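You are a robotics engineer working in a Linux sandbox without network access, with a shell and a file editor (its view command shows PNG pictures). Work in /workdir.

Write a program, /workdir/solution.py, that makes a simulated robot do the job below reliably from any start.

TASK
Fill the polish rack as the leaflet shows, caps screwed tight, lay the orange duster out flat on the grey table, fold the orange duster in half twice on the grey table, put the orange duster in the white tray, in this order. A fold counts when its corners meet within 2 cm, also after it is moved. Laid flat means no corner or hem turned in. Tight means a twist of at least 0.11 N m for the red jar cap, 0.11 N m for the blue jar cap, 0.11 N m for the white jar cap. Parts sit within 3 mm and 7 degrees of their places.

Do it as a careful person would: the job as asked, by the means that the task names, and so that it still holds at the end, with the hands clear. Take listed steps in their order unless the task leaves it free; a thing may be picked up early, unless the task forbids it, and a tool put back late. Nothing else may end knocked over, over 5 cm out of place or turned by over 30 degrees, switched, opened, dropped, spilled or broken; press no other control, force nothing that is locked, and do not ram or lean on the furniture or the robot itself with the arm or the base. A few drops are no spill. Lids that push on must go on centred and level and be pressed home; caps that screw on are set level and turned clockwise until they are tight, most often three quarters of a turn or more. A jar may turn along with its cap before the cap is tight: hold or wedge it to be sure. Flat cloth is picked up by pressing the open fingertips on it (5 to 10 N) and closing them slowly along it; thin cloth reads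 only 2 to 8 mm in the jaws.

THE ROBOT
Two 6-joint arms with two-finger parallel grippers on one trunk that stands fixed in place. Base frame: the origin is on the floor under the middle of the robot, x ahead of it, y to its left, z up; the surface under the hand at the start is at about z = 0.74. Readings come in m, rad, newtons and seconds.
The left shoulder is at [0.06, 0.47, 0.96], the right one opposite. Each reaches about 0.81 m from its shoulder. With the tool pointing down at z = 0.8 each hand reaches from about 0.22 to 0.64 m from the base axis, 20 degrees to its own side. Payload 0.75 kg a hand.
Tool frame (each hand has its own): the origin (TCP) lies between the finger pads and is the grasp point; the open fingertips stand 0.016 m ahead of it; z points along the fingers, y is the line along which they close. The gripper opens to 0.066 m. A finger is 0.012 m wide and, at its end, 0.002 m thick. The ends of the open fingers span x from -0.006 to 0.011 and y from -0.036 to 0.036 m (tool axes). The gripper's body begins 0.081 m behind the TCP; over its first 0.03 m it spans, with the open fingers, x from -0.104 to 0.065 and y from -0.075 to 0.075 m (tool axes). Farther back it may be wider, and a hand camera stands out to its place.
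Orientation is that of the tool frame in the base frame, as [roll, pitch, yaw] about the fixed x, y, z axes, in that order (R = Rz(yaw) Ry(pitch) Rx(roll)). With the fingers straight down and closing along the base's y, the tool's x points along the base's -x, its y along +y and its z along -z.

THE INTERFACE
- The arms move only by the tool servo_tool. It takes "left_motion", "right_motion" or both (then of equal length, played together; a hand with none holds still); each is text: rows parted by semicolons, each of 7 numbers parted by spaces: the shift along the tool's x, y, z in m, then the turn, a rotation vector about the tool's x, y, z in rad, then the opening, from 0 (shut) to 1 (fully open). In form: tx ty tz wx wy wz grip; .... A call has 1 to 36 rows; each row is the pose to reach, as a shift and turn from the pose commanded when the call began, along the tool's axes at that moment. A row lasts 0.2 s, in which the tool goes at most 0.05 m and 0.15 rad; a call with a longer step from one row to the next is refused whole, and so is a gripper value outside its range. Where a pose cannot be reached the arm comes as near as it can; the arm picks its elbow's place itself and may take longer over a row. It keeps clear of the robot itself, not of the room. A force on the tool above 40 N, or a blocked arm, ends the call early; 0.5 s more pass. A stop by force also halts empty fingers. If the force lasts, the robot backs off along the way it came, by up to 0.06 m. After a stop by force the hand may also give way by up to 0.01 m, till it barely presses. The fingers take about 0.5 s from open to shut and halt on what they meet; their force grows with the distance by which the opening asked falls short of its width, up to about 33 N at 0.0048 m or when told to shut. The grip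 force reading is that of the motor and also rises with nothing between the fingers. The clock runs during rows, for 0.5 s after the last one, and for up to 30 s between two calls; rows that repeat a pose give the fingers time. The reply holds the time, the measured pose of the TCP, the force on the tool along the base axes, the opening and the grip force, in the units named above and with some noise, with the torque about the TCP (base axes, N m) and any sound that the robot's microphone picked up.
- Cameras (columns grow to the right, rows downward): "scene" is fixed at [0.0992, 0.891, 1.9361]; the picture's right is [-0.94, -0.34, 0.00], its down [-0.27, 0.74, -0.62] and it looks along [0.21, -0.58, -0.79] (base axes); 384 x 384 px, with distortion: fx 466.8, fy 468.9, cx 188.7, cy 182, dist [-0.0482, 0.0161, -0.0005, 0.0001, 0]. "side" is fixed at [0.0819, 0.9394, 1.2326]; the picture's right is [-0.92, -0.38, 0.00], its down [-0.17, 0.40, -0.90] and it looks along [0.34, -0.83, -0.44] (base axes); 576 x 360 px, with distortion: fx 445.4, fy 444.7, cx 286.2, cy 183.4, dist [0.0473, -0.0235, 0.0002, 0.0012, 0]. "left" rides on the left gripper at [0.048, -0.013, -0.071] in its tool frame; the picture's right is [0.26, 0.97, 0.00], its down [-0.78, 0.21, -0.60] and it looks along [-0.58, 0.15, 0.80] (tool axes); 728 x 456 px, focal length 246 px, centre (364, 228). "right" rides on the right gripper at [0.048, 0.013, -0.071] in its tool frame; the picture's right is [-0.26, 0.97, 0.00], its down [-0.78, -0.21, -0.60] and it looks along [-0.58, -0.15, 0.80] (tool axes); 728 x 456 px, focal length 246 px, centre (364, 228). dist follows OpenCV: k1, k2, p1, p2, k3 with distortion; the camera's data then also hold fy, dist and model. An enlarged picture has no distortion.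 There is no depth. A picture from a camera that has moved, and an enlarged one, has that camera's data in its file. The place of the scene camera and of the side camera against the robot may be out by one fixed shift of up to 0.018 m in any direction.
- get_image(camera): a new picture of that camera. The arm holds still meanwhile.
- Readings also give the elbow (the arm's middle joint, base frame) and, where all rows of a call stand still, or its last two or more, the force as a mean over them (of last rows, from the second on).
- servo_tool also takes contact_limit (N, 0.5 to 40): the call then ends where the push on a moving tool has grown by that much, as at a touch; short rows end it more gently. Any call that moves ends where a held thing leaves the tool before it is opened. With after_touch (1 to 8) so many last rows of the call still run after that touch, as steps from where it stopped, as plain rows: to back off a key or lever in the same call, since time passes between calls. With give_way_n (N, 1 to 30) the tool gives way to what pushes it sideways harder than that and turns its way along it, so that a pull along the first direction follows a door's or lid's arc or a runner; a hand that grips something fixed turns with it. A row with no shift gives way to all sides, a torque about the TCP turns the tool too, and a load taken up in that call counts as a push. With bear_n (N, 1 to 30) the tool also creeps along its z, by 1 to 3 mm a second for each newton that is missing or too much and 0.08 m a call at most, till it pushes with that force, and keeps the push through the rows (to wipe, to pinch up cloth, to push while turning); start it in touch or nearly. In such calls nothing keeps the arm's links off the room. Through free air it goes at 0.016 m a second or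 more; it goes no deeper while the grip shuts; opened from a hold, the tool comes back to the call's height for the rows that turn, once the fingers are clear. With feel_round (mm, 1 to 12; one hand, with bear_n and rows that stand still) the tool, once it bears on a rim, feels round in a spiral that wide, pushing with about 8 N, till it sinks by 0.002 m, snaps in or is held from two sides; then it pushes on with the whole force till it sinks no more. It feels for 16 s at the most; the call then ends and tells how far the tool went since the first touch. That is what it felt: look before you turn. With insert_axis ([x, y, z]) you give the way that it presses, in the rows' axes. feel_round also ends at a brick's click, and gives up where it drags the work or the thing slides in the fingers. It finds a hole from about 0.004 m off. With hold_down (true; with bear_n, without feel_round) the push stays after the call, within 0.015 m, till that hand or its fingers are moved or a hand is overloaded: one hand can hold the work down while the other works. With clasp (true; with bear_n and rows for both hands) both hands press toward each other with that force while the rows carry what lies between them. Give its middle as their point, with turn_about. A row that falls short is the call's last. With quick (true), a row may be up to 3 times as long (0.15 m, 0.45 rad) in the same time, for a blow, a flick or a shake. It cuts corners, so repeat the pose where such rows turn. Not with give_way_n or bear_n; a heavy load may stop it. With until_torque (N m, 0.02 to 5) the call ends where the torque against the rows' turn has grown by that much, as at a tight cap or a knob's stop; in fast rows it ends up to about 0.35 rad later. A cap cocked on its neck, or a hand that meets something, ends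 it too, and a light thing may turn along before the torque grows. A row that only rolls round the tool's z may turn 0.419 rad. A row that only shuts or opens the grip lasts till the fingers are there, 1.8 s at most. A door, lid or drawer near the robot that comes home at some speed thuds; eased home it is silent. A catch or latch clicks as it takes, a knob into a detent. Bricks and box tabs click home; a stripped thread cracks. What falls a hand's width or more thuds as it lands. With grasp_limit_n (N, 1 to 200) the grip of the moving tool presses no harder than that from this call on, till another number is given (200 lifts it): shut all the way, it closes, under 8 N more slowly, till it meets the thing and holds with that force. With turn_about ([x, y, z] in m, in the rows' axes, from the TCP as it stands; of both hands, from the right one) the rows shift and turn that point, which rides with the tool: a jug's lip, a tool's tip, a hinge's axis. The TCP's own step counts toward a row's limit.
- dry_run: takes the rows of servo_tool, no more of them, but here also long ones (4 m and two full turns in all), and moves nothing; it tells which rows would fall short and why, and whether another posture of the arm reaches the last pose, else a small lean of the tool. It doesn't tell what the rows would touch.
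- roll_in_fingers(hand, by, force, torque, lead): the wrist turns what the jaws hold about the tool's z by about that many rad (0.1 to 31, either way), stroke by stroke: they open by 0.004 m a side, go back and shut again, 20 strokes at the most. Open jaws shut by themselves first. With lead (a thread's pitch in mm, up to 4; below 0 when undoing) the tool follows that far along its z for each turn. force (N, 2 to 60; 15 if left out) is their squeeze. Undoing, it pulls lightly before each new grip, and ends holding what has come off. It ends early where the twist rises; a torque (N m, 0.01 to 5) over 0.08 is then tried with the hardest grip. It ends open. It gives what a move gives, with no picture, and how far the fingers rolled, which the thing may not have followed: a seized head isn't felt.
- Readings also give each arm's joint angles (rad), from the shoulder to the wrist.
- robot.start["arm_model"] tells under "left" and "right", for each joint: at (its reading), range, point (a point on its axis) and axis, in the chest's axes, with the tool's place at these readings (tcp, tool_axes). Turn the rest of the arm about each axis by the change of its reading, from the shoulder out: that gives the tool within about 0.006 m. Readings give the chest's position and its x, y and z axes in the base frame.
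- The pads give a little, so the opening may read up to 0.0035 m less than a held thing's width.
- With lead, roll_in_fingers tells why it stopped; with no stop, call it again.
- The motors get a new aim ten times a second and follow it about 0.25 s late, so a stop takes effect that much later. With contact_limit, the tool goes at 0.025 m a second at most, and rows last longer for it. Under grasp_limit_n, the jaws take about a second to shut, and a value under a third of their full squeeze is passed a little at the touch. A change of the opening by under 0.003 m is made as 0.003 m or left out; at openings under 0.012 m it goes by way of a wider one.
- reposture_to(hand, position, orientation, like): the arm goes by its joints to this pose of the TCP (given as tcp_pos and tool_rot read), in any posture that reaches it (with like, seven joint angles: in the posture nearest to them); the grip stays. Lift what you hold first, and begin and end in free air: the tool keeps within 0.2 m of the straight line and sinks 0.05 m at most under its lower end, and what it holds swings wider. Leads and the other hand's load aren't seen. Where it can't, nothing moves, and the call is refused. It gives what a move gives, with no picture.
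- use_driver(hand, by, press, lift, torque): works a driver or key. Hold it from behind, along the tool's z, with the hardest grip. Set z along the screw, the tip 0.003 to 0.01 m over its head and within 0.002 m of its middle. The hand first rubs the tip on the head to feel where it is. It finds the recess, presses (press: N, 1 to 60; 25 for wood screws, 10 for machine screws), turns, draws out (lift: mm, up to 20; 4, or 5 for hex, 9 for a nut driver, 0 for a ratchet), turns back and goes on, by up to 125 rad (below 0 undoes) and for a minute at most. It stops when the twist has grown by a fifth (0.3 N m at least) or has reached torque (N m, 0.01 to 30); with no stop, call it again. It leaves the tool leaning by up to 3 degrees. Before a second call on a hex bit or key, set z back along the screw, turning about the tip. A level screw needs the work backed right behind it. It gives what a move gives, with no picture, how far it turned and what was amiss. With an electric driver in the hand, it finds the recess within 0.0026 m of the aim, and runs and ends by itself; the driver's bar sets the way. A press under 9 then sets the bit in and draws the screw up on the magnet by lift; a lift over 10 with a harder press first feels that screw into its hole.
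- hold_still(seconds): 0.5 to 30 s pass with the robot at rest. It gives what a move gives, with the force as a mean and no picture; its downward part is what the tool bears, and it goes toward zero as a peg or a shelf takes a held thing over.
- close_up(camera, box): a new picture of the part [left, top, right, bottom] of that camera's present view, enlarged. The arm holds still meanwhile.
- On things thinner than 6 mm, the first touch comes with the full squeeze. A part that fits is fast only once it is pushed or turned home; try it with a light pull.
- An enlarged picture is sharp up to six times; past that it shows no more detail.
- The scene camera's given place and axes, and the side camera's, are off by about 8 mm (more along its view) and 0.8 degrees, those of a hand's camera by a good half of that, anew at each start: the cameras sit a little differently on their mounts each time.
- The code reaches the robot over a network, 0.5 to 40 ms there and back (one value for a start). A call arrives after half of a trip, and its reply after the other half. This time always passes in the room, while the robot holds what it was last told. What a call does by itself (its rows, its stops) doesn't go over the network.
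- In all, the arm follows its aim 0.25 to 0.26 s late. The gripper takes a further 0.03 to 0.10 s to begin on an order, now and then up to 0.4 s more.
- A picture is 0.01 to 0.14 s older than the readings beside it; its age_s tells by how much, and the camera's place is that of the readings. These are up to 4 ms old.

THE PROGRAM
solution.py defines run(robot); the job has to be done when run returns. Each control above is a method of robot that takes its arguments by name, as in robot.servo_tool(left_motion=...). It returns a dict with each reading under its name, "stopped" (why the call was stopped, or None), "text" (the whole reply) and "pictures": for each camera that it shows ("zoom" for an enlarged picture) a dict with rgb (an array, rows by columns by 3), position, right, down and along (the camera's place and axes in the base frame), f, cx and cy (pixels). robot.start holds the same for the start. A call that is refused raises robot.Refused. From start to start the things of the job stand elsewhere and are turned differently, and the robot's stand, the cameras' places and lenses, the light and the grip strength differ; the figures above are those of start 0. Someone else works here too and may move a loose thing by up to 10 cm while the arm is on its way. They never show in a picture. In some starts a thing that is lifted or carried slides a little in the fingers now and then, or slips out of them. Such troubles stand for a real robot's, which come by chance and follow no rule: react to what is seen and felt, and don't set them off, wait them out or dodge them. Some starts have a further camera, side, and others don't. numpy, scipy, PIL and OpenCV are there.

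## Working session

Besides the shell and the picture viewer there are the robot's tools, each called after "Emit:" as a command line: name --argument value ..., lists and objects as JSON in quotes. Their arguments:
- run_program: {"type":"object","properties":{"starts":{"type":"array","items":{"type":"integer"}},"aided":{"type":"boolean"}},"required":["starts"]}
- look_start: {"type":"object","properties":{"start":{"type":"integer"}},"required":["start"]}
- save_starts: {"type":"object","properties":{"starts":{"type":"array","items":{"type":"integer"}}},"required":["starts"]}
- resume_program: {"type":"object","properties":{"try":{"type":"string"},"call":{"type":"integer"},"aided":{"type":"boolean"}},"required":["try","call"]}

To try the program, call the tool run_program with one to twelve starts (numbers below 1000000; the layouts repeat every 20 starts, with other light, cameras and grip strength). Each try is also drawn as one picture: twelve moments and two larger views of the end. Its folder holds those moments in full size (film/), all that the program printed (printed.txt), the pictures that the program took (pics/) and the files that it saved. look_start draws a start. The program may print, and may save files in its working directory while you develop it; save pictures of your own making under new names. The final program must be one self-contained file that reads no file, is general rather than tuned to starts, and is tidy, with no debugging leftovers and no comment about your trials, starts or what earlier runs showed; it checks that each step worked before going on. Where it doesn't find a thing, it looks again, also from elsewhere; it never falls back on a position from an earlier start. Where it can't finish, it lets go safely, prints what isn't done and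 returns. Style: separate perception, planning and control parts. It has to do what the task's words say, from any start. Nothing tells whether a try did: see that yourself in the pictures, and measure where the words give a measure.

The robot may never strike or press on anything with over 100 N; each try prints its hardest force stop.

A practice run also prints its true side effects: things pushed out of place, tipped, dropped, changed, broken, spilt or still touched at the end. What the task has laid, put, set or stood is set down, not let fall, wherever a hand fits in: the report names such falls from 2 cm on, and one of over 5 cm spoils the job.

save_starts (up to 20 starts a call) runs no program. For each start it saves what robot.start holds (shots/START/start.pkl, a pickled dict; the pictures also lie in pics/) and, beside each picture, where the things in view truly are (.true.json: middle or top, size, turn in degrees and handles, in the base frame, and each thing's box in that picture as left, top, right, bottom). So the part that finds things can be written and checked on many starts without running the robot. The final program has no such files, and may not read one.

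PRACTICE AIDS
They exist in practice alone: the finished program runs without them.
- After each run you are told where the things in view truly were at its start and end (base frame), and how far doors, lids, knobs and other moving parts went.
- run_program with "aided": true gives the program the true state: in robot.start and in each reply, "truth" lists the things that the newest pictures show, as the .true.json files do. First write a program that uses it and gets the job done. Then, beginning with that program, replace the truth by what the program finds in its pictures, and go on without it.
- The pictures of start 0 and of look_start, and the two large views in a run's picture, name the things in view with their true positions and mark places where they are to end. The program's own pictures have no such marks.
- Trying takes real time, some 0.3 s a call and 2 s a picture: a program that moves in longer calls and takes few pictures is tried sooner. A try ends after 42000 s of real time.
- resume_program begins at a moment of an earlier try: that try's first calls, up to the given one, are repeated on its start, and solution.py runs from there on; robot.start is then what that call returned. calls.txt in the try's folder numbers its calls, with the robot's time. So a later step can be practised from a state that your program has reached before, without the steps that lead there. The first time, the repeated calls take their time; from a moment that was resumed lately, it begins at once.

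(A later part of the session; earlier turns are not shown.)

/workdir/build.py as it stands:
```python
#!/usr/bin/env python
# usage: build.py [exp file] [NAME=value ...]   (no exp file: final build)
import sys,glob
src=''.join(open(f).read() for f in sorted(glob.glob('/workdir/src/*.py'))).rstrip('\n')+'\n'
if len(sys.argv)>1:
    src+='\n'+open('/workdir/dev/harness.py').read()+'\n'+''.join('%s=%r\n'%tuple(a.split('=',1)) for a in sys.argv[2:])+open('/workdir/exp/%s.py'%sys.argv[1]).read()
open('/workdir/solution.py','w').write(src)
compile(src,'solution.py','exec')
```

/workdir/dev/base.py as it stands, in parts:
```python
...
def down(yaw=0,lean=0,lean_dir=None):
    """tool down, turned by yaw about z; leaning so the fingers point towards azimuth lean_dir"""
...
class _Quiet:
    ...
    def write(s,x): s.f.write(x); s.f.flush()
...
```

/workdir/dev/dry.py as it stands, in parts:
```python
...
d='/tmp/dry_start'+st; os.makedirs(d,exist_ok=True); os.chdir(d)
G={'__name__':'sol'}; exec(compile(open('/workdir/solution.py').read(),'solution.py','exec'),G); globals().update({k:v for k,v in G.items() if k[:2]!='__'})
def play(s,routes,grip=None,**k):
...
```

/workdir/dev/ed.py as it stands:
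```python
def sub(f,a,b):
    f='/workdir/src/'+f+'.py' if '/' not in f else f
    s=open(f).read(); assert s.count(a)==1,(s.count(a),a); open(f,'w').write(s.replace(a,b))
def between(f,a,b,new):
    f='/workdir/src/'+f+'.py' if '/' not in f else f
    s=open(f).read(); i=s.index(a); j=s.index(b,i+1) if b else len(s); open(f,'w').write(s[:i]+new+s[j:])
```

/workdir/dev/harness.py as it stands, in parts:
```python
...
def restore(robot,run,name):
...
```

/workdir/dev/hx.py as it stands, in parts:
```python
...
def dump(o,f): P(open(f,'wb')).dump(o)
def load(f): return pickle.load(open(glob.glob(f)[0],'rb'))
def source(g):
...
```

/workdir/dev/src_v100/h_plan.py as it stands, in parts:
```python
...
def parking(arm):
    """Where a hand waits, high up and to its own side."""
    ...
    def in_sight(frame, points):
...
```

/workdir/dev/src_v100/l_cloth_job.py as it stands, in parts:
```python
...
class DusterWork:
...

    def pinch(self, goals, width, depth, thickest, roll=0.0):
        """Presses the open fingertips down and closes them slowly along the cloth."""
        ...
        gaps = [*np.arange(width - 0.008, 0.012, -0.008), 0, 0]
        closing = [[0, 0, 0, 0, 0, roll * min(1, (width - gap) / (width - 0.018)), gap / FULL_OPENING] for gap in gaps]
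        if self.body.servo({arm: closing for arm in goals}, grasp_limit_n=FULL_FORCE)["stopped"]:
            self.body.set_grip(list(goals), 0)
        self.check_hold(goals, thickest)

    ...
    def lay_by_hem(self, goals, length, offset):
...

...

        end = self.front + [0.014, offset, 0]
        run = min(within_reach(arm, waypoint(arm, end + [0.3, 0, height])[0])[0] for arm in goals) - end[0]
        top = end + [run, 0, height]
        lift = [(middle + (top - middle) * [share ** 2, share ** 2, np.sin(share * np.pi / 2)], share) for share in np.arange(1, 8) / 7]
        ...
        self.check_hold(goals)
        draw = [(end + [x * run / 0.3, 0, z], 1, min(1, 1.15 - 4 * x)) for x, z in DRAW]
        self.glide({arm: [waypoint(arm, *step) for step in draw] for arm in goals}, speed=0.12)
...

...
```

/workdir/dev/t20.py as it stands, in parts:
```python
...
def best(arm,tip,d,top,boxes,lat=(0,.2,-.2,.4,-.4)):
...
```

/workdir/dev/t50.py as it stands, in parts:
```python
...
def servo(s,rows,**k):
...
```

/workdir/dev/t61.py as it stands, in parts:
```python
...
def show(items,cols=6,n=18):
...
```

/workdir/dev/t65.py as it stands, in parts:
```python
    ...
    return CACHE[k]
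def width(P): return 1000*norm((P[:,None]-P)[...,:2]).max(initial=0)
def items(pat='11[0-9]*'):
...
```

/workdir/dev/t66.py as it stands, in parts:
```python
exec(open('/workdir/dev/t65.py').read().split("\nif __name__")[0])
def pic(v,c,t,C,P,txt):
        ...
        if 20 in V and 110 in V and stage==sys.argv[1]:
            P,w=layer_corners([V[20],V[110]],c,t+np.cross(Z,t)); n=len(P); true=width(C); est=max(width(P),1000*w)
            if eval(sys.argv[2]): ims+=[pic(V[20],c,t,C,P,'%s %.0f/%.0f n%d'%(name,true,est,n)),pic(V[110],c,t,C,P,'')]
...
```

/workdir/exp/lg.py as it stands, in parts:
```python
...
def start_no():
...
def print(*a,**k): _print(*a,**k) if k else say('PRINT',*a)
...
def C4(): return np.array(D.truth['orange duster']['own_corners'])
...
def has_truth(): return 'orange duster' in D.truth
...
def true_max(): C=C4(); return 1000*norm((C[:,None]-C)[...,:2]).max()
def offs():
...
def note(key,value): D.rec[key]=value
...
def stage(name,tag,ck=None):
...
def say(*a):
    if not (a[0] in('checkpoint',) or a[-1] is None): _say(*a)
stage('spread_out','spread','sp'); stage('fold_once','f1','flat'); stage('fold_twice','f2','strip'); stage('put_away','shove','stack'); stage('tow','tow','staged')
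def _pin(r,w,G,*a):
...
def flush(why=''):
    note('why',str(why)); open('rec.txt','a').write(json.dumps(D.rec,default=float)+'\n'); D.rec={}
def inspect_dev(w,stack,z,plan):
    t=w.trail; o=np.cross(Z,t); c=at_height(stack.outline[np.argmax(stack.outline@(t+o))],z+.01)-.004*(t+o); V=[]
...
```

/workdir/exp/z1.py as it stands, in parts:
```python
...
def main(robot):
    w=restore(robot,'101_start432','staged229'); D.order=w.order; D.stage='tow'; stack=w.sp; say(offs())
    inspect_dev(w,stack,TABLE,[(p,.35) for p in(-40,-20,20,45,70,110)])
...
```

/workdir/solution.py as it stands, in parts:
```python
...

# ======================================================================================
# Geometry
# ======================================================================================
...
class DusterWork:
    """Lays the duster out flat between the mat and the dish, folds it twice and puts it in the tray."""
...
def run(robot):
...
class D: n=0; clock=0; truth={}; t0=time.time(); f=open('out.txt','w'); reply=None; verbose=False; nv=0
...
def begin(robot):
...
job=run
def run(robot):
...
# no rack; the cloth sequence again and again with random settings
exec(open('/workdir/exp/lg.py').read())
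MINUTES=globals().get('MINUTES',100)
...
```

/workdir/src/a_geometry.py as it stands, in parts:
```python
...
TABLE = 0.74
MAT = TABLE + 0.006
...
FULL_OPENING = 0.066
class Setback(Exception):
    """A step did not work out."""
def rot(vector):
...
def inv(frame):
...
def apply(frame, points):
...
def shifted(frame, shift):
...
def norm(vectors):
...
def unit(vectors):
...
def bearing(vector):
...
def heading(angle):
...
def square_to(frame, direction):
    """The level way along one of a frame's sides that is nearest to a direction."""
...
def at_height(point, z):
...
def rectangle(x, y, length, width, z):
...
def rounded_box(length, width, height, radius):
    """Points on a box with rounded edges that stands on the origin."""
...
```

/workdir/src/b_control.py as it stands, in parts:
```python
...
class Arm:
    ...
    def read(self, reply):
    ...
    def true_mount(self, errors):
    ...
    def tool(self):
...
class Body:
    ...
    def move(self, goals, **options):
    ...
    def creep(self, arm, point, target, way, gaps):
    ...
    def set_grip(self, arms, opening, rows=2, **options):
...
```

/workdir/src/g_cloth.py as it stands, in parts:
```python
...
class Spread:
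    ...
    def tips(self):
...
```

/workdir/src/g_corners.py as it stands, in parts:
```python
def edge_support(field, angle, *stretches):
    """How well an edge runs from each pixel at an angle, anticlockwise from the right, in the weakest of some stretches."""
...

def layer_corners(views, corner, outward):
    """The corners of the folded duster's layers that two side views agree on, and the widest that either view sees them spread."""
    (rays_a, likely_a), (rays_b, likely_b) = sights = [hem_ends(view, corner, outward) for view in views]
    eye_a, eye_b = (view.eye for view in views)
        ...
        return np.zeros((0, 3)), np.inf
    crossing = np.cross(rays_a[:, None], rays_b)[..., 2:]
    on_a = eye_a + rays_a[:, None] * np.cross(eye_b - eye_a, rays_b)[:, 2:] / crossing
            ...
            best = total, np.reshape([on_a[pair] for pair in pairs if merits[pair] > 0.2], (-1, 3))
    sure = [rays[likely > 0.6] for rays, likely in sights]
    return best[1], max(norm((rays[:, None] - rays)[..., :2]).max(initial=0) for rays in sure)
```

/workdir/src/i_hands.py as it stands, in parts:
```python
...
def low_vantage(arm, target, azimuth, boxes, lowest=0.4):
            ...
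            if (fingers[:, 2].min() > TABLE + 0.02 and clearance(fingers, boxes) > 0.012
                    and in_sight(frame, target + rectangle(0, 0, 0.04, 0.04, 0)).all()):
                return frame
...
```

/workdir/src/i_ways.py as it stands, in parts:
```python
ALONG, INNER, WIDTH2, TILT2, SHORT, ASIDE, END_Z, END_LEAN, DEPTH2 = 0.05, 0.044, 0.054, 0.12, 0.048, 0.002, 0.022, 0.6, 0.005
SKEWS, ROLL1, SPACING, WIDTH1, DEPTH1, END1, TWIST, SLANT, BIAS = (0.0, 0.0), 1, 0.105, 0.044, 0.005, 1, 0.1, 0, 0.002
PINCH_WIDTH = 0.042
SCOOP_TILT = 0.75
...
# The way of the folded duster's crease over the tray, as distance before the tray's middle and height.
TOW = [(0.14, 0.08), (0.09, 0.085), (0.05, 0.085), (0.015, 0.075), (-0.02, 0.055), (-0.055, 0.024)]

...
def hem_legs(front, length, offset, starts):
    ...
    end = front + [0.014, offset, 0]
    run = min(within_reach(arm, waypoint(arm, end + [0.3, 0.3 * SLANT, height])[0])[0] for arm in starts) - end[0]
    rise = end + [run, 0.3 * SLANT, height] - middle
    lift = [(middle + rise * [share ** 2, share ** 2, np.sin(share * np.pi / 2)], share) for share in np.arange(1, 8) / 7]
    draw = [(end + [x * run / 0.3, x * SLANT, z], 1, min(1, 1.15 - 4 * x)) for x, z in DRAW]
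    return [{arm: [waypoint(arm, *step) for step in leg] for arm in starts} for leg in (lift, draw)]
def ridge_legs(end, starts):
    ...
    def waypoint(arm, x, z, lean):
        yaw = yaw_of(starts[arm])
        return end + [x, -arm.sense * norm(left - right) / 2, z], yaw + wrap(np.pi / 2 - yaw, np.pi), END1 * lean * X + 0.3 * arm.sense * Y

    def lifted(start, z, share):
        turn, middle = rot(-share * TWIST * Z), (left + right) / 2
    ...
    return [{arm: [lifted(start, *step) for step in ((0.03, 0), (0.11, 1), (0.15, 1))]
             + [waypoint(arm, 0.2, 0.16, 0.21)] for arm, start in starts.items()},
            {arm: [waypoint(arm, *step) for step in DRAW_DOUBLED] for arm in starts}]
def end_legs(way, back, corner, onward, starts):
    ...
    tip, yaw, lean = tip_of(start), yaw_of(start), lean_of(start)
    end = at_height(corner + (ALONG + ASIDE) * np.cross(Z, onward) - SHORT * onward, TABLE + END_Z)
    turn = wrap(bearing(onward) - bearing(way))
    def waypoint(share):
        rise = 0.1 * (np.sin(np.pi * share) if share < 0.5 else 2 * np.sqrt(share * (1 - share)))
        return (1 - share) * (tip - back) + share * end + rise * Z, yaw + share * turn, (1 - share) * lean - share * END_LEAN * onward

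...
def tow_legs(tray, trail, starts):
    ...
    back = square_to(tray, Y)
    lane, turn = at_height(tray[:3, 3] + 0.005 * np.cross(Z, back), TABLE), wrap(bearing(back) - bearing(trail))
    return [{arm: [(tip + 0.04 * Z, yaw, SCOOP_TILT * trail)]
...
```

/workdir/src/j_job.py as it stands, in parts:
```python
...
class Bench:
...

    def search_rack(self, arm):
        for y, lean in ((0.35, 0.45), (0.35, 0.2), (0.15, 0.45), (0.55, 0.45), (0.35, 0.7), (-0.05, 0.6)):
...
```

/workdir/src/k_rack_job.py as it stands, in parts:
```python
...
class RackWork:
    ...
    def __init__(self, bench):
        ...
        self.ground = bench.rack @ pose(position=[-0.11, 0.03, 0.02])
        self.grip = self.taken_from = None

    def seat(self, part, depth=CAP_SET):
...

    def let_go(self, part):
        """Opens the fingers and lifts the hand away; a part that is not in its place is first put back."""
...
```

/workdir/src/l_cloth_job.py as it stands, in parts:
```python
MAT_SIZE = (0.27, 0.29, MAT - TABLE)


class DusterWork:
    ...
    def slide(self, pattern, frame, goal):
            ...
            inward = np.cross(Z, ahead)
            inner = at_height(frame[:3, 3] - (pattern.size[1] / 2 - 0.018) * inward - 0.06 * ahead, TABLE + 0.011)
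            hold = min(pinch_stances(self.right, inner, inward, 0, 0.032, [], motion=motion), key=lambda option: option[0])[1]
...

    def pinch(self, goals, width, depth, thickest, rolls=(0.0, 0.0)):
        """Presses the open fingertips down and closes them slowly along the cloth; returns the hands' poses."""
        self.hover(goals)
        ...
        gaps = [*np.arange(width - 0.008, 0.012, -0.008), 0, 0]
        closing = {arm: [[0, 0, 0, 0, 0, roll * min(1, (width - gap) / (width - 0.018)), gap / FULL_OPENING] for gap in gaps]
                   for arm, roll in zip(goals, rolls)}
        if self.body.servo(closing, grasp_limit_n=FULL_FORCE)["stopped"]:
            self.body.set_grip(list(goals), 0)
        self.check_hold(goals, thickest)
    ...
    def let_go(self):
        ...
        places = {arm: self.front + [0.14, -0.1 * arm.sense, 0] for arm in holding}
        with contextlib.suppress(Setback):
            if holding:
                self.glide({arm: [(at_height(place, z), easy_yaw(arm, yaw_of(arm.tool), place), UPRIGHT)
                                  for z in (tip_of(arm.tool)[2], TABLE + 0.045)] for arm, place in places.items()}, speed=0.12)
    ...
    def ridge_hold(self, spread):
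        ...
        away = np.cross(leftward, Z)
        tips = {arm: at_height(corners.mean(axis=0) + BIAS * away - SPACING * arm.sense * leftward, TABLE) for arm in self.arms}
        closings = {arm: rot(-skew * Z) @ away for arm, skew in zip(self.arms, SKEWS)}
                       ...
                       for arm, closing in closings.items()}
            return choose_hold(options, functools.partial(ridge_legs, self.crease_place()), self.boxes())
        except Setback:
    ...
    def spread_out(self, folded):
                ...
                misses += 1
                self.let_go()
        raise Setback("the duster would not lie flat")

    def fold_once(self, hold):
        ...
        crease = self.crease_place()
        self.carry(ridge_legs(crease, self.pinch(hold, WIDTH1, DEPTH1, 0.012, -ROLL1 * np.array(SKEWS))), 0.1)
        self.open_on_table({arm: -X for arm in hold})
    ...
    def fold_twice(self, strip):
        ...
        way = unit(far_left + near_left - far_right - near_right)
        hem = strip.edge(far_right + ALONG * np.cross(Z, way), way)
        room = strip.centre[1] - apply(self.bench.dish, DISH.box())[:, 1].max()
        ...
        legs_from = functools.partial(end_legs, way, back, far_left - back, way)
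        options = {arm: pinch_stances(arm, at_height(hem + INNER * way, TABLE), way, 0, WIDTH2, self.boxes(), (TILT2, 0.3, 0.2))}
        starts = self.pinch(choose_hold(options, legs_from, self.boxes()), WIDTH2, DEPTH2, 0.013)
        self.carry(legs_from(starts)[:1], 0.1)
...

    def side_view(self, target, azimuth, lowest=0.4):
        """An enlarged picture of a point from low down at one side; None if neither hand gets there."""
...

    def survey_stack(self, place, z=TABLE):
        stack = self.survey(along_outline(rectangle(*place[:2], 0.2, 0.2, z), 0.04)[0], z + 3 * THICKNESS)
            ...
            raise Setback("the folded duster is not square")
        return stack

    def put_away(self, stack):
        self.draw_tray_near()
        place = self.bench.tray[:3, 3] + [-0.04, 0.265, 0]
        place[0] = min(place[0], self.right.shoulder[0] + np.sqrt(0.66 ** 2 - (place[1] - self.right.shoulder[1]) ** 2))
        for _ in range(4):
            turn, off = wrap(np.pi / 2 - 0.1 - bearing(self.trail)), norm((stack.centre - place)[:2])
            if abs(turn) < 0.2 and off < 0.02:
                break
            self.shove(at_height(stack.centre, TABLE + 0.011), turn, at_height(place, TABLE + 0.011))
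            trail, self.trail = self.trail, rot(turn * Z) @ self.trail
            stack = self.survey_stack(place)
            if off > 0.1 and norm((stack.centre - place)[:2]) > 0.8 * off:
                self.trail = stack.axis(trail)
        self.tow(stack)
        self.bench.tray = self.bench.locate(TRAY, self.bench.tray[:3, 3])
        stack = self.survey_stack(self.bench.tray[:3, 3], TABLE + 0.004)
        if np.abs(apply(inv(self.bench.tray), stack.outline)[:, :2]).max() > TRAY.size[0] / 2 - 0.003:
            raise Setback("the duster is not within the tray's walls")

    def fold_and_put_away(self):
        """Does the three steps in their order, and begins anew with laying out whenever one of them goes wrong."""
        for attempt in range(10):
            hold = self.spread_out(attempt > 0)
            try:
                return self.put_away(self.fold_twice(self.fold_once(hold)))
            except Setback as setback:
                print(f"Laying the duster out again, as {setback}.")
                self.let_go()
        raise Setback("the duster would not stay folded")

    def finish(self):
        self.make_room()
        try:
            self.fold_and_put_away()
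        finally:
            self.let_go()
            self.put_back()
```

```bash
cd /workdir && python - <<'E'
exec(open('dev/ed.py').read())
f='src/i_ways.py'
between(f,"ALONG, INNER","PINCH_WIDTH =","""# The pinch for the first fold is askew, which leaves the upper half a little to the left, as the second fold needs it.
RIDGE_WIDTH, RIDGE_SKEW = 0.046, 0.2
# The pinch for the second fold is this far from the far hem.
END_WIDTH, END_INSET = 0.054, 0.05
BIAS, ASIDE = -0.001, 0.002
""")
sub(f,"end + [0.3, 0.3 * SLANT, height]","end + [0.3, 0, height]")
sub(f,"[run, 0.3 * SLANT, height]","[run, 0, height]")
sub(f,"[x * run / 0.3, x * SLANT, z]","[x * run / 0.3, 0, z]")
sub(f,"END1 * lean * X","lean * X")
between(f,"    def lifted(start","             + [waypoint(arm, 0.2","""    return [{arm: [(at_height(tip_of(start), TABLE + z), yaw_of(start), lean_of(start)) for z in (0.03, 0.11, 0.15)]
""")
sub(f,"(ALONG + ASIDE) * np.cross(Z, onward) - SHORT * onward, TABLE + END_Z)","(END_INSET + ASIDE) * np.cross(Z, onward) - 0.048 * onward, TABLE + 0.022)")
sub(f,"share * END_LEAN * onward","share * 0.6 * onward")
sub(f,"tray[:3, 3] + 0.005 * np.cross(Z, back)","tray[:3, 3] - 0.01 * np.cross(Z, back)")
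sub(f,"(-0.02, 0.055), (-0.055, 0.024)]","(-0.018, 0.055), (-0.051, 0.024)]")
f='src/l_cloth_job.py'
sub(f,"* inward - 0.06 * ahead, TABLE + 0.011)","* inward - 0.078 * ahead, TABLE + 0.011)")
sub(f,"thickest, rolls=(0.0, 0.0)):","thickest, roll=0.0):")
sub(f,'''"""Presses the open fingertips down and closes them slowly along the cloth; returns the hands' poses."""''','''"""Presses the open fingertips down and closes them slowly along the cloth, with a roll; returns the hands' poses."""''')
between(f,"        closing = {arm: [[0, 0","            self.body.set_grip(list(goals), 0)","""        closing = [[0, 0, 0, 0, 0, roll * min(1, (width - gap) / (width - 0.018)), gap / FULL_OPENING] for gap in gaps]
        if self.body.servo({arm: closing for arm in goals}, grasp_limit_n=FULL_FORCE)["stopped"]:
""")
between(f,"        tips = {arm: at_height(corners.mean","            return choose_hold(options, functools.partial(ridge_legs","""        tips = {arm: at_height(corners.mean(axis=0) + BIAS * away - 0.105 * arm.sense * leftward, TABLE) for arm in self.arms}
        closing = rot(-RIDGE_SKEW * Z) @ away
        try:
            options = {arm: pinch_stances(arm, tip + RIDGE_WIDTH / 2 * closing, closing, 0, RIDGE_WIDTH, self.boxes() + fences(arm, tips))
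                       for arm, tip in tips.items()}
""")
sub(f,"self.pinch(hold, WIDTH1, DEPTH1, 0.012, -ROLL1 * np.array(SKEWS))","self.pinch(hold, RIDGE_WIDTH, 0.005, 0.012, -RIDGE_SKEW)")
sub(f,"far_right + ALONG *","far_right + END_INSET *")
sub(f,"hem + INNER * way, TABLE), way, 0, WIDTH2, self.boxes(), (TILT2, 0.3, 0.2))","hem + 0.044 * way, TABLE), way, 0, END_WIDTH, self.boxes(), (0.12, 0.3, 0.2))")
sub(f,"self.boxes()), WIDTH2, DEPTH2, 0.013)","self.boxes()), END_WIDTH, 0.005, 0.013)")
between(f,"    def side_view","    def survey_stack",'''    def side_view(self, target, azimuth, lowest):
        """An enlarged picture of a point from low down at one side."""
        for swing, arm in itertools.product((0, 0.2, -0.2), sorted(self.arms, key=lambda arm: norm(target + 0.2 * heading(azimuth) - arm.shoulder))):
            frame = low_vantage(arm, target, azimuth + swing, self.boxes(), lowest)
            if frame is not None:
                self.hover({arm: frame})
                self.body.move({arm: frame}, rest=2)
                view = self.body.look(arm, target + rectangle(0, 0, 0.06, 0.06, 0.008), 0.005)
                self.body.move({arm: shifted(frame, 0.06 * Z)})
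                return view
        raise Setback("the duster's corners cannot be seen from the side")

    def corner_gap(self, stack, lowest):
        """How far apart the four corners of the folded duster lie, seen from two sides; infinite if they do not show."""
        outward = self.trail + np.cross(Z, self.trail)
        corner = stack.outline[np.argmax(stack.outline @ outward)] - 0.004 * outward - 0.002 * Z
        return layer_gap([self.side_view(corner, bearing(self.trail) + turn, lowest) for turn in (0.35, 1.92)], corner, outward)

''')
sub(f,"    def put_away(self, stack):\n",'''    def bring_beside_tray(self, stack):
        """Slides the folded duster to the left of the tray, with the crease of its first fold toward the tray."""
''')
between(f,"        self.tow(stack)\n","    def finish",'''        return stack

    def put_away(self, stack):
        self.tow(stack)
        self.bench.tray = self.bench.locate(TRAY, self.bench.tray[:3, 3])
        stack = self.survey_stack(self.bench.tray[:3, 3], TABLE + 0.004)
        if np.abs(apply(inv(self.bench.tray), stack.outline)[:, :2]).max() > TRAY.size[0] / 2 - 0.003:
            raise Setback("the duster is not within the tray's walls")
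        return stack

    def fold_and_put_away(self):
        """Does the three steps in their order, and begins anew with laying out whenever one of them goes wrong.

        The corners are to meet with a millimetre to spare, less after many attempts. The last attempts put away any fold.
        """
        for attempt in range(24):
            allowed = min(CORNER_GAP - 0.001 + 0.00006 * attempt, CORNER_GAP) if attempt < 21 else np.inf
            hold = self.spread_out(attempt > 0)
            try:
                stack = self.bring_beside_tray(self.fold_twice(self.fold_once(hold)))
                on_table = self.corner_gap(stack, 0.35)
                if on_table > allowed + 0.0003:
                    raise Setback("its corners do not meet")
                in_tray = self.corner_gap(self.put_away(stack), 0.45)
                if in_tray > allowed:
                    raise Setback("its corners came apart on the way into the tray")
                return max(on_table - 0.0003, in_tray) <= CORNER_GAP
            except Setback as setback:
                print(f"Laying the duster out again, as {setback}.")
                self.let_go()
        return False

''')
between(f,"    def finish(self):","            self.let_go()\n            self.put_back()",'''    def finish(self):
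        self.make_room()
        try:
            if not self.fold_and_put_away():
                raise Setback("the duster would not stay folded with its corners together")
        finally:
''')
sub(f,"MAT_SIZE = (0.27, 0.29, MAT - TABLE)\n","MAT_SIZE = (0.27, 0.29, MAT - TABLE)\nCORNER_GAP = 0.02\n")
sub('src/i_hands.py',"in_sight(frame, target + rectangle(0, 0, 0.04, 0.04, 0)).all()","in_sight(frame, target + rounded_box(0.04, 0.04, 0.025, 0.002)).all()")
f='src/g_corners.py'
sub(f,'''def layer_corners(views, corner, outward):
    """The corners of the folded duster's layers that two side views agree on, and the widest that either view sees them spread."""''','''def layer_corners(views, sights):
    """The points at which lines of sight from two views meet, four at the most; one view may be a little too high or low."""''')
between(f,"    (rays_a, likely_a), (rays_b","    crossing =",'''    (rays_a, likely_a), (rays_b, likely_b), (eye_a, eye_b) = *sights, (view.eye for view in views)
''')
s=open(f).read(); s=s[:s.index("    sure = [")]+'''    return best[1]


def layer_gap(views, corner, outward):
    """The greatest level distance between the corners of the folded duster's layers; infinite unless three of them show."""
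    sights = [hem_ends(view, corner, outward) for view in views]
    corners = layer_corners(views, sights)
    if len(corners) < 3:
        return np.inf
    groups = [corners] + [rays[likelihoods > 0.6] for rays, likelihoods in sights]
    return max(norm((points[:, None] - points)[..., :2]).max(initial=0) for points in groups)


'''
open(f,'w').write(s)
f='src/k_rack_job.py'
between(f,"    def let_go(self, part):","        self.taken_from = None\n        self.body.set_grip([self.arm], self.arm.opening + 0.008)",'''    def put_down(self, part):
        """Sets the held part down where it was taken from."""
        self.cross_to(part, shifted(self.taken_from, 0.018 * Z))
        points = apply(inv(self.grip.tool), part.form.points)
        lowest = points[np.argmin(points @ self.taken_from[2, :3])]
        ground = at_height(apply(self.taken_from, lowest), apply(part.frame, part.form.points)[:, 2].min())
        self.body.creep(self.arm, lowest, ground, -Z, [0.006, 0.001])
        self.taken_from = None

    def let_go(self, part):
        """Opens the fingers and lifts the hand away; a part that is not in its place is first put down."""
        for _ in range(3):
            with contextlib.suppress(Setback):
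                if self.taken_from is not None and self.arm.opening > 0.012:
                    self.put_down(part)
''')
f='src/m_run.py'
sub(f,'''    with contextlib.suppress(Setback):
        bench.body.move({arm: parking(arm) for arm in bench.body.arms}, grip=1)
''','''    bench.clear_hands()
''')
sub('src/j_job.py','''    def search_rack(self, arm):''','''    def clear_hands(self):
        """Lifts the hands and parks them, open."""
        for arm in self.body.arms:
            with contextlib.suppress(Setback):
                lift = max(0, TABLE + 0.15 - arm.tool[2, 3])
                self.body.move({arm: nearest_reachable(arm, shifted(arm.tool, lift * Z))}, speed=0.1, grip=1)
                self.body.move({arm: parking(arm)})

    def search_rack(self, arm):''')
E
ls src; sed -n '/^def layer_corners/,/^def layer_gap/p' src/g_corners.py; grep -n "def nearest_reachable" -A14 src/i_grips.py; python - <<'E'
import sys; sys.path.insert(0,'/workdir/dev')
import hx; hx.source(globals())
class V: eye=np.array([1.,0,1])
class W: eye=np.array([0,1.,1])
e=(np.zeros((0,3)),np.zeros(0)); o=(np.array([[-1,0,-1.]]),np.ones(1))
print(layer_corners([V,W],[e,e]),layer_corners([V,W],[o,e]))
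E
```

```text
a_geometry.py
b_control.py
c_views.py
d_rack.py
e_parts.py
f_table.py
g_cloth.py
g_corners.py
h_plan.py
i_grips.py
i_hands.py
i_ways.py
j_job.py
k_rack_job.py
l_cloth_job.py
m_run.py
def layer_corners(views, sights):
    """The points at which lines of sight from two views meet, four at the most; one view may be a little too high or low."""
    (rays_a, likely_a), (rays_b, likely_b), (eye_a, eye_b) = *sights, (view.eye for view in views)
    crossing = np.cross(rays_a[:, None], rays_b)[..., 2:]
    on_a = eye_a + rays_a[:, None] * np.cross(eye_b - eye_a, rays_b)[:, 2:] / crossing
    on_b = eye_b + rays_b * np.cross(eye_b - eye_a, rays_a)[:, None, 2:] / crossing
    best = 0.0, np.zeros((0, 3))
    for offset in np.arange(-0.005, 0.0051, 0.0005):
        merits = np.sqrt(np.outer(likely_a, likely_b)) / (1 + (((on_a - on_b)[..., 2] - offset) / 0.0015) ** 4)
        pairs = sorted(zip(*linear_sum_assignment(merits, maximize=True)), key=lambda pair: -merits[pair])[:4]
        total = sum(merits[pair] for pair in pairs) - (offset / 0.008) ** 2
        if total > best[0]:
            best = total, np.reshape([on_a[pair] for pair in pairs if merits[pair] > 0.2], (-1, 3))
    return best[1]


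def layer_gap(views, corner, outward):
48:def nearest_reachable(arm, frame):
49-    """The pose itself, or else the same with the fingers leaned outward as little as will do."""
50-    for lean in np.arange(0, 1.0, 0.04):
51-        turn = rot(lean * heading(arm.bearing_to(frame[:3, 3]) - np.pi / 2)) @ frame[:3, :3]
52-        leaned = pose(turn, apply(frame, PAD) - turn @ PAD)
53-        if arm.reaches(leaned, 0.01):
54-            return leaned
55-    raise Setback(f"the {arm.side} hand cannot reach {np.round(frame[:3, 3], 2)}")
56-
57-
58-def posture_cost(arm, frame):
59-    """Grows toward the end of the arm's reach and of the wrist's roll; endless where the pose is out of reach."""
60-    if not (arm.reaches(frame, 0.03) and arm.reaches(shifted(frame, 0.05 * Z), -0.02)):
61-        return np.inf
62-    joints = arm.solve(frame)
[] []
```

```bash
cd /workdir && python - <<'E'
exec(open('dev/ed.py').read())
sub('dev/t65.py',"def width(P)","def both(V,c,t):\n    vs=[V[20],V[110]]; o=t+np.cross(Z,t); S=[hem_ends(v,c,o) for v in vs]; return layer_corners(vs,S),max(width(r[l>.6]) for r,l in S)/1000\ndef width(P)")
sub('dev/t65.py',"layer_corners([V[20],V[110]],c,t+np.cross(Z,t))","both(V,c,t)")
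sub('dev/t66.py',"layer_corners([V[20],V[110]],c,t+np.cross(Z,t))","both(V,c,t)")
E
python dev/t65.py | cut -c1-100; cat > dev/t68.py <<'E'
import sys,glob,time; sys.path.insert(0,'/workdir/dev')
import hx; hx.source(globals())
for f in sorted(glob.glob('/workdir/runs/11[14]*/ck_staged*.pkl'))[::3]:
    w=hx.load(f)[0]; t=w.trail; o=t+np.cross(Z,t); st=w.sp; c=st.outline[np.argmax(st.outline@o)]-.004*o-.002*Z; res=[]
    tt=square_to(w.bench.tray,Y); c2=at_height(w.bench.tray[:3,3]+.07*tt+.07*np.cross(Z,tt),TABLE+.014); t0=time.time()
    for cc,tr,low in((c,t,.35),(c2,tt,.45)):
        for turn in(.35,1.92):
            r='--'
            for swing,arm in itertools.product((0,.2,-.2),sorted(w.arms,key=lambda arm:norm(cc+.2*heading(bearing(tr)+turn)-arm.shoulder))):
                fr=low_vantage(arm,cc,bearing(tr)+turn+swing,w.boxes(),low)
                if fr is not None:
                    e=(fr@arm.true_mount(arm.errors))[:3,3]-cc; r='%s%+.1f e%.0f d%.0f'%(arm.side[0],swing,np.degrees(np.arcsin(unit(e)[2])),100*norm(e)); break
            res.append(r)
    print(f[14:26],(c[:2]*100).round(),res,'%.1fs'%(time.time()-t0))
E
python dev/t68.py
```

```text
shove 3 21 14:-0.2 16:+0.0 16:-0.3 17:+0.2 17:+0.0 17:-0.0 17:-0.1 17:+0.7 18:+0.8 18:+1.4 18:+0.4 1
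shove 4 23 13:-0.7 14:-0.1 16:+0.2 16:-0.1 17:+0.7 17:+1.0 17:+0.2 17:+0.9 17:+0.7 17:-0.5 18:-0.6 1
tow 2 6 20:-0.1 20:-0.0 21:-0.3 21:-0.0 21:-0.8 26:-5.6(111543:0584)
tow 3 12 16:+0.5 18:-0.6 19:-0.3 19:+0.7 19:-0.0 20:-0.5 20:+0.8 20:-0.3 23:-1.2 25:+2.3(111543:0803
tow 4 9 16:+0.4 17:+1.0 19:+0.3 21:+0.9 21:-0.1 24:+2.0(111545:0627) 25:-0.8 27:+1.3 29:-0.8
111_start540 [51.  3.] ['l+0.0 e26 d21', 'r+0.0 e20 d21', 'r+0.0 e26 d21', 'r+0.0 e26 d26'] 0.5s
111_start543 [57. -4.] ['l+0.0 e26 d21', 'r+0.0 e20 d21', 'r+0.0 e26 d21', 'r+0.0 e26 d21'] 0.2s
111_start545 [50.  4.] ['l+0.0 e20 d21', 'l+0.0 e20 d21', 'r+0.0 e26 d21', 'r+0.0 e26 d21'] 0.3s
111_start550 [51.  3.] ['l+0.0 e20 d26', 'r+0.0 e20 d21', 'r+0.0 e26 d26', 'r+0.0 e26 d21'] 0.3s
111_start550 [52.  2.] ['l+0.0 e20 d26', 'r+0.0 e20 d21', 'r+0.0 e26 d21', 'r+0.0 e26 d21'] 0.3s
111_start552 [ 53. -11.] ['l+0.0 e20 d26', 'r+0.0 e20 d21', 'r+0.0 e26 d21', 'r+0.0 e26 d21'] 0.2s
111_start554 [53. -6.] ['l+0.0 e26 d21', 'r+0.0 e20 d21', 'r+0.0 e26 d21', 'r+0.0 e26 d26'] 0.3s
111_start554 [53. -6.] ['l+0.0 e26 d21', 'r+0.0 e20 d21', 'r+0.0 e26 d21', 'r+0.0 e26 d26'] 0.4s
111_start556 [50.  4.] ['l+0.0 e26 d21', 'l+0.0 e20 d26', 'r+0.0 e26 d21', 'r+0.0 e26 d21'] 0.4s
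111_start557 [52. -7.] ['l+0.0 e26 d21', 'r+0.0 e20 d21', 'r+0.0 e26 d21', 'r+0.0 e26 d26'] 0.3s
111_start557 [52. -7.] ['l+0.0 e26 d21', 'r+0.0 e20 d21', 'r+0.0 e26 d21', 'r+0.0 e26 d26'] 0.3s
114_start561 [49.  5.] ['l+0.0 e20 d21', 'l+0.0 e20 d21', 'r+0.0 e26 d21', 'r+0.0 e26 d21'] 0.2s
114_start566 [54. -1.] ['l+0.0 e20 d21', 'r+0.0 e20 d21', 'r+0.0 e26 d21', 'r+0.0 e26 d21'] 0.2s
114_start577 [52. -7.] ['l+0.0 e26 d21', 'r+0.0 e20 d21', 'r+0.0 e26 d21', 'r+0.0 e26 d26'] 0.4s
```

```bash
cd /workdir && python - <<'E'
exec(open('dev/ed.py').read())
sub('exp/lg.py',"stage('put_away','shove','stack')","stage('bring_beside_tray','shove','stack')")
s=open('exp/lg.py').read(); s=s[:s.index('def inspect_dev')]+'''_lg=layer_gap
def layer_gap(views,c,o):
    g=_lg(views,c,o); t=unit(rot(-np.pi/4*Z)@o); hx.dump((list(zip((20,110),views)),C4()[D.order] if has_truth() else None,c,t,D.stage),'v/%04di.ins'%D.n)
    say('GAP',D.stage,'%.1f'%(1000*g),'true %.1f'%true_max() if has_truth() else ''); note('gap_'+D.stage,min(99,1000*g)); return g
'''
open('exp/lg.py','w').write(s)
E
cat > exp/r3.py <<'E'
# whole job; the cloth sequence again and again with random settings until the soft cap, then put_back
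exec(open('/workdir/exp/lg.py').read())
SOFT=globals().get('SOFT',120); MINUTES=SOFT+30
def again(w):
    global RIDGE_SKEW,ASIDE
    rng=np.random.default_rng(start_no())
    for attempt in range(40):
        late=lambda:time.time()-D.t0>60*SOFT
        RIDGE_SKEW=rng.choice([.15,.25]); ASIDE=rng.choice([.002,.005])
        note('par',[RIDGE_SKEW,ASIDE*1000]); hold=w.spread_out(attempt>0); say('par',np.round(D.rec['par'],3).tolist())
        try:
            stack=w.bring_beside_tray(w.fold_twice(w.fold_once(hold)))
            if w.corner_gap(stack,.35)>.0215 and not late(): raise Setback('table gate')
            w.corner_gap(w.put_away(stack),.45); say('DONE',offs()); flush('done')
            if time.time()-D.t0>60*(SOFT-12): return True
        except Setback as e: say('FAIL',D.stage,e); flush(e); w.let_go()
DusterWork.fold_and_put_away=again
_pb=DusterWork.put_back
def put_back(w):
    global MINUTES
    MINUTES+=30; D.stage='back'; _pb(w); say('BACK',offs())
DusterWork.put_back=put_back
def main(robot):
    begin(robot)
    try: job(robot)
    except Cap: say('cap')
E
./build.py r3 && python - <<'E'
import ast,builtins,subprocess
print(subprocess.run('python -m pyflakes solution.py 2>&1 | head -5; cat src/*.py > /tmp/all.py',shell=True,capture_output=True,text=True).stdout)
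src=open('/tmp/all.py').read(); t=ast.parse(src)
import symtable
st=symtable.symtable(src,'x','exec'); top={s.get_name() for s in st.get_symbols() if s.is_assigned() or s.is_imported() or s.is_namespace()}
used=set()
def walk(s):
    for y in s.get_symbols():
        if y.is_global() and y.is_referenced(): used.add(y.get_name())
    for c in s.get_children(): walk(c)
walk(st); print('undefined',used-top-set(dir(builtins))); print('unused',top-used)
E
```

```text
python3.13: No module named pyflakes
undefined set()
unused {'run'}
```

```bash
cd /workdir && cat > dev/lint.py <<'E'
import builtins,glob,symtable,re
src=''.join(open(f).read() for f in sorted(glob.glob('/workdir/src/*.py')))
st=symtable.symtable(src,'x','exec'); top={s.get_name() for s in st.get_symbols() if s.is_assigned() or s.is_imported() or s.is_namespace()}
used=set()
def walk(s):
    for y in s.get_symbols():
        if y.is_global() and y.is_referenced(): used.add(y.get_name())
        if s.get_type()=='function' and y.is_local() and not y.is_referenced() and not y.is_free() and y.get_name() not in('_','self','.0') and not any(y.get_name() in [z.get_name() for z in c.get_symbols()] for c in s.get_children()): print('unused local',s.get_name(),y.get_name())
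    for c in s.get_children(): walk(c)
walk(st); print('undefined',used-top-set(dir(builtins))); print('unused',top-used)
print('unused methods',[m for m in re.findall(r'^    def (\w+)',src,re.M) if not m.startswith('__') and len(re.findall(r'\b'+m+r'\b',src))<2])
print('unknown methods',{m for m in re.findall(r'self\.(?:body\.|bench\.)?(\w+)\(',src) if 'def '+m not in src})
print('lines',src.count('\n'),'longest',max(map(len,src.split('\n'))))
E
python dev/lint.py; cat exp/z1.py | head -12; cat > exp/z2.py <<'E'
exec(open('/workdir/exp/lg.py').read())
def main(robot):
    w=restore(robot,'101_start432','staged229'); D.order=w.order; D.stage='shove'
    w.corner_gap(w.sp,.35); w.corner_gap(w.put_away(w.sp),.45); say('DONE',offs()); w.let_go(); w.put_back(); say('BACK',offs()); w.bench.clear_hands()
E
./build.py z2
```

```text
unused local rectangle x
unused local rectangle y
unused local rectangle length
unused local rectangle width
unused local rectangle z
unused local ring radius
unused local ring z
unused local rounded_box corner
unused local play grip
unused local play origin
unused local trace speed
unused local trace turn_rate
unused local trace moments
unused local roll lead
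unused local set_grip rows
unused local set_grip grip
unused local clear_of_fingers opening
unused local clear_of_fingers side
unused local clear_of_fingers z
unused local clear_of_fingers thick
unused local edges cover
unused local box margin
unused local spot about_eye
unused local lambda green
unused local misses mount
unused local solid_boxes frame
unused local tray_pattern radius
unused local tray_pattern bend
unused local tray_pattern inset
unused local lambda green
unused local lambda green
unused local evenly_spaced way
unused local corners ahead
unused local band_ends field
unused local band_ends lower
unused local layer_gap corner
unused local layer_gap outward
unused local calibration_poses nearest
unused local hand_points opening
unused local clearance points
unused local lowest_crossing points
unused local low_vantage leans
unused local fences arm
unused local plan_ways ways
unused local plan_ways boxes
unused local plan_ways tips
unused local choose_hold legs_from
unused local choose_hold k
unused local line_legs tip
unused local hem_legs rise
unused local hem_legs leg
unused local ridge_legs waypoint
unused local ridge_legs start
unused local shove_legs turn
unused local shove_legs tip
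unused local shove_legs yaw
unused local tow_legs lane
unused local tow_legs turn
unused local hem_pinches boxes
unused local hem_pinches tips
unused local free_corner view
unused local glide passed
unused local hover height
unused local pinch depth
unused local pinch roll
unused local pinch closing
unused local let_go place
unused local open_on_table rise
unused local shake_open tips
unused local ridge_hold corners
unused local ridge_hold closing
unused local corner_gap lowest
unused local run seated
undefined set()
unused {'run'}
unused methods ['on_plane']
unknown methods {'likeness'}
lines 2484 longest 156
exec(open('/workdir/exp/lg.py').read())
def main(robot):
    w=restore(robot,'101_start432','staged229'); D.order=w.order; D.stage='tow'; stack=w.sp; say(offs())
    inspect_dev(w,stack,TABLE,[(p,.35) for p in(-40,-20,20,45,70,110)])
    w.tow(stack); stack=w.survey_stack(w.bench.tray[:3,3],TABLE+.004)
    inspect_dev(w,stack,TABLE+.004,[(p,.5) for p in(-40,-20,20,45,70,110)])
```

Emit:
resume_program --try "101_start432" --call 229 --aided true

```text
start 432: the program ran to its end; ended at 639 s after 59 calls; force stops 0; side effects: none; picture: runs/115_start432/film.png
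truly, at the start (base frame, m): coarse compound jar middle [0.435, 0.298, 0.773], turned -90.0 degrees; fine compound jar middle [0.435, 0.236, 0.773], turned -90.0 degrees; finish compound jar middle [0.308, 0.334, 0.77], turned 165.0 degrees; rough sanding block middle [0.4, 0.143, 0.774], turned -90.0 degrees; smooth sanding block middle [0.317, 0.408, 0.768], turned -57.0 degrees; red jar cap middle [0.365, 0.236, 0.753], turned 90.0 degrees; blue jar cap middle [0.379, 0.411, 0.751], turned -79.0 degrees; white jar cap middle [0.365, 0.298, 0.753], turned 90.0 degrees; orange duster middle [0.384, -0.404, 0.764], its own corners [[0.398, -0.385, 0.747], [0.457, -0.465, 0.75], [0.434, -0.369, 0.789], [0.293, -0.292, 0.782]], 31% lying open; grey table top [0.598, -0.055, 0.74], turned -90.0 degrees; linen tray top [0.657, -0.419, 0.744], turned -97.0 degrees; hard rubber board middle [0.46, 0.255, 0.743], turned -90.0 degrees; beech polish rack middle [0.53, 0.255, 0.759], turned -90.0 degrees
truly, at the end (base frame, m): coarse compound jar middle [0.435, 0.298, 0.773], turned -90.0 degrees; fine compound jar middle [0.435, 0.236, 0.773], turned -90.0 degrees; finish compound jar middle [0.308, 0.334, 0.77], turned 165.0 degrees; rough sanding block middle [0.4, 0.143, 0.774], turned -90.0 degrees; smooth sanding block middle [0.317, 0.408, 0.768], turned -57.0 degrees; red jar cap middle [0.365, 0.236, 0.753], turned 90.0 degrees; blue jar cap middle [0.379, 0.411, 0.751], turned -79.0 degrees; white jar cap middle [0.365, 0.298, 0.753], turned 90.0 degrees; orange duster middle [0.67, -0.424, 0.756], its own corners [[0.625, -0.343, 0.747], [0.614, -0.352, 0.75], [0.61, -0.351, 0.759], [0.629, -0.351, 0.767]], 27% lying open; grey table top [0.598, -0.055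, 0.74], turned -90.0 degrees; linen tray top [0.657, -0.418, 0.744], turned -97.0 degrees; blue dish middle [0.411, -0.412, 0.755], turned -91.0 degrees
```

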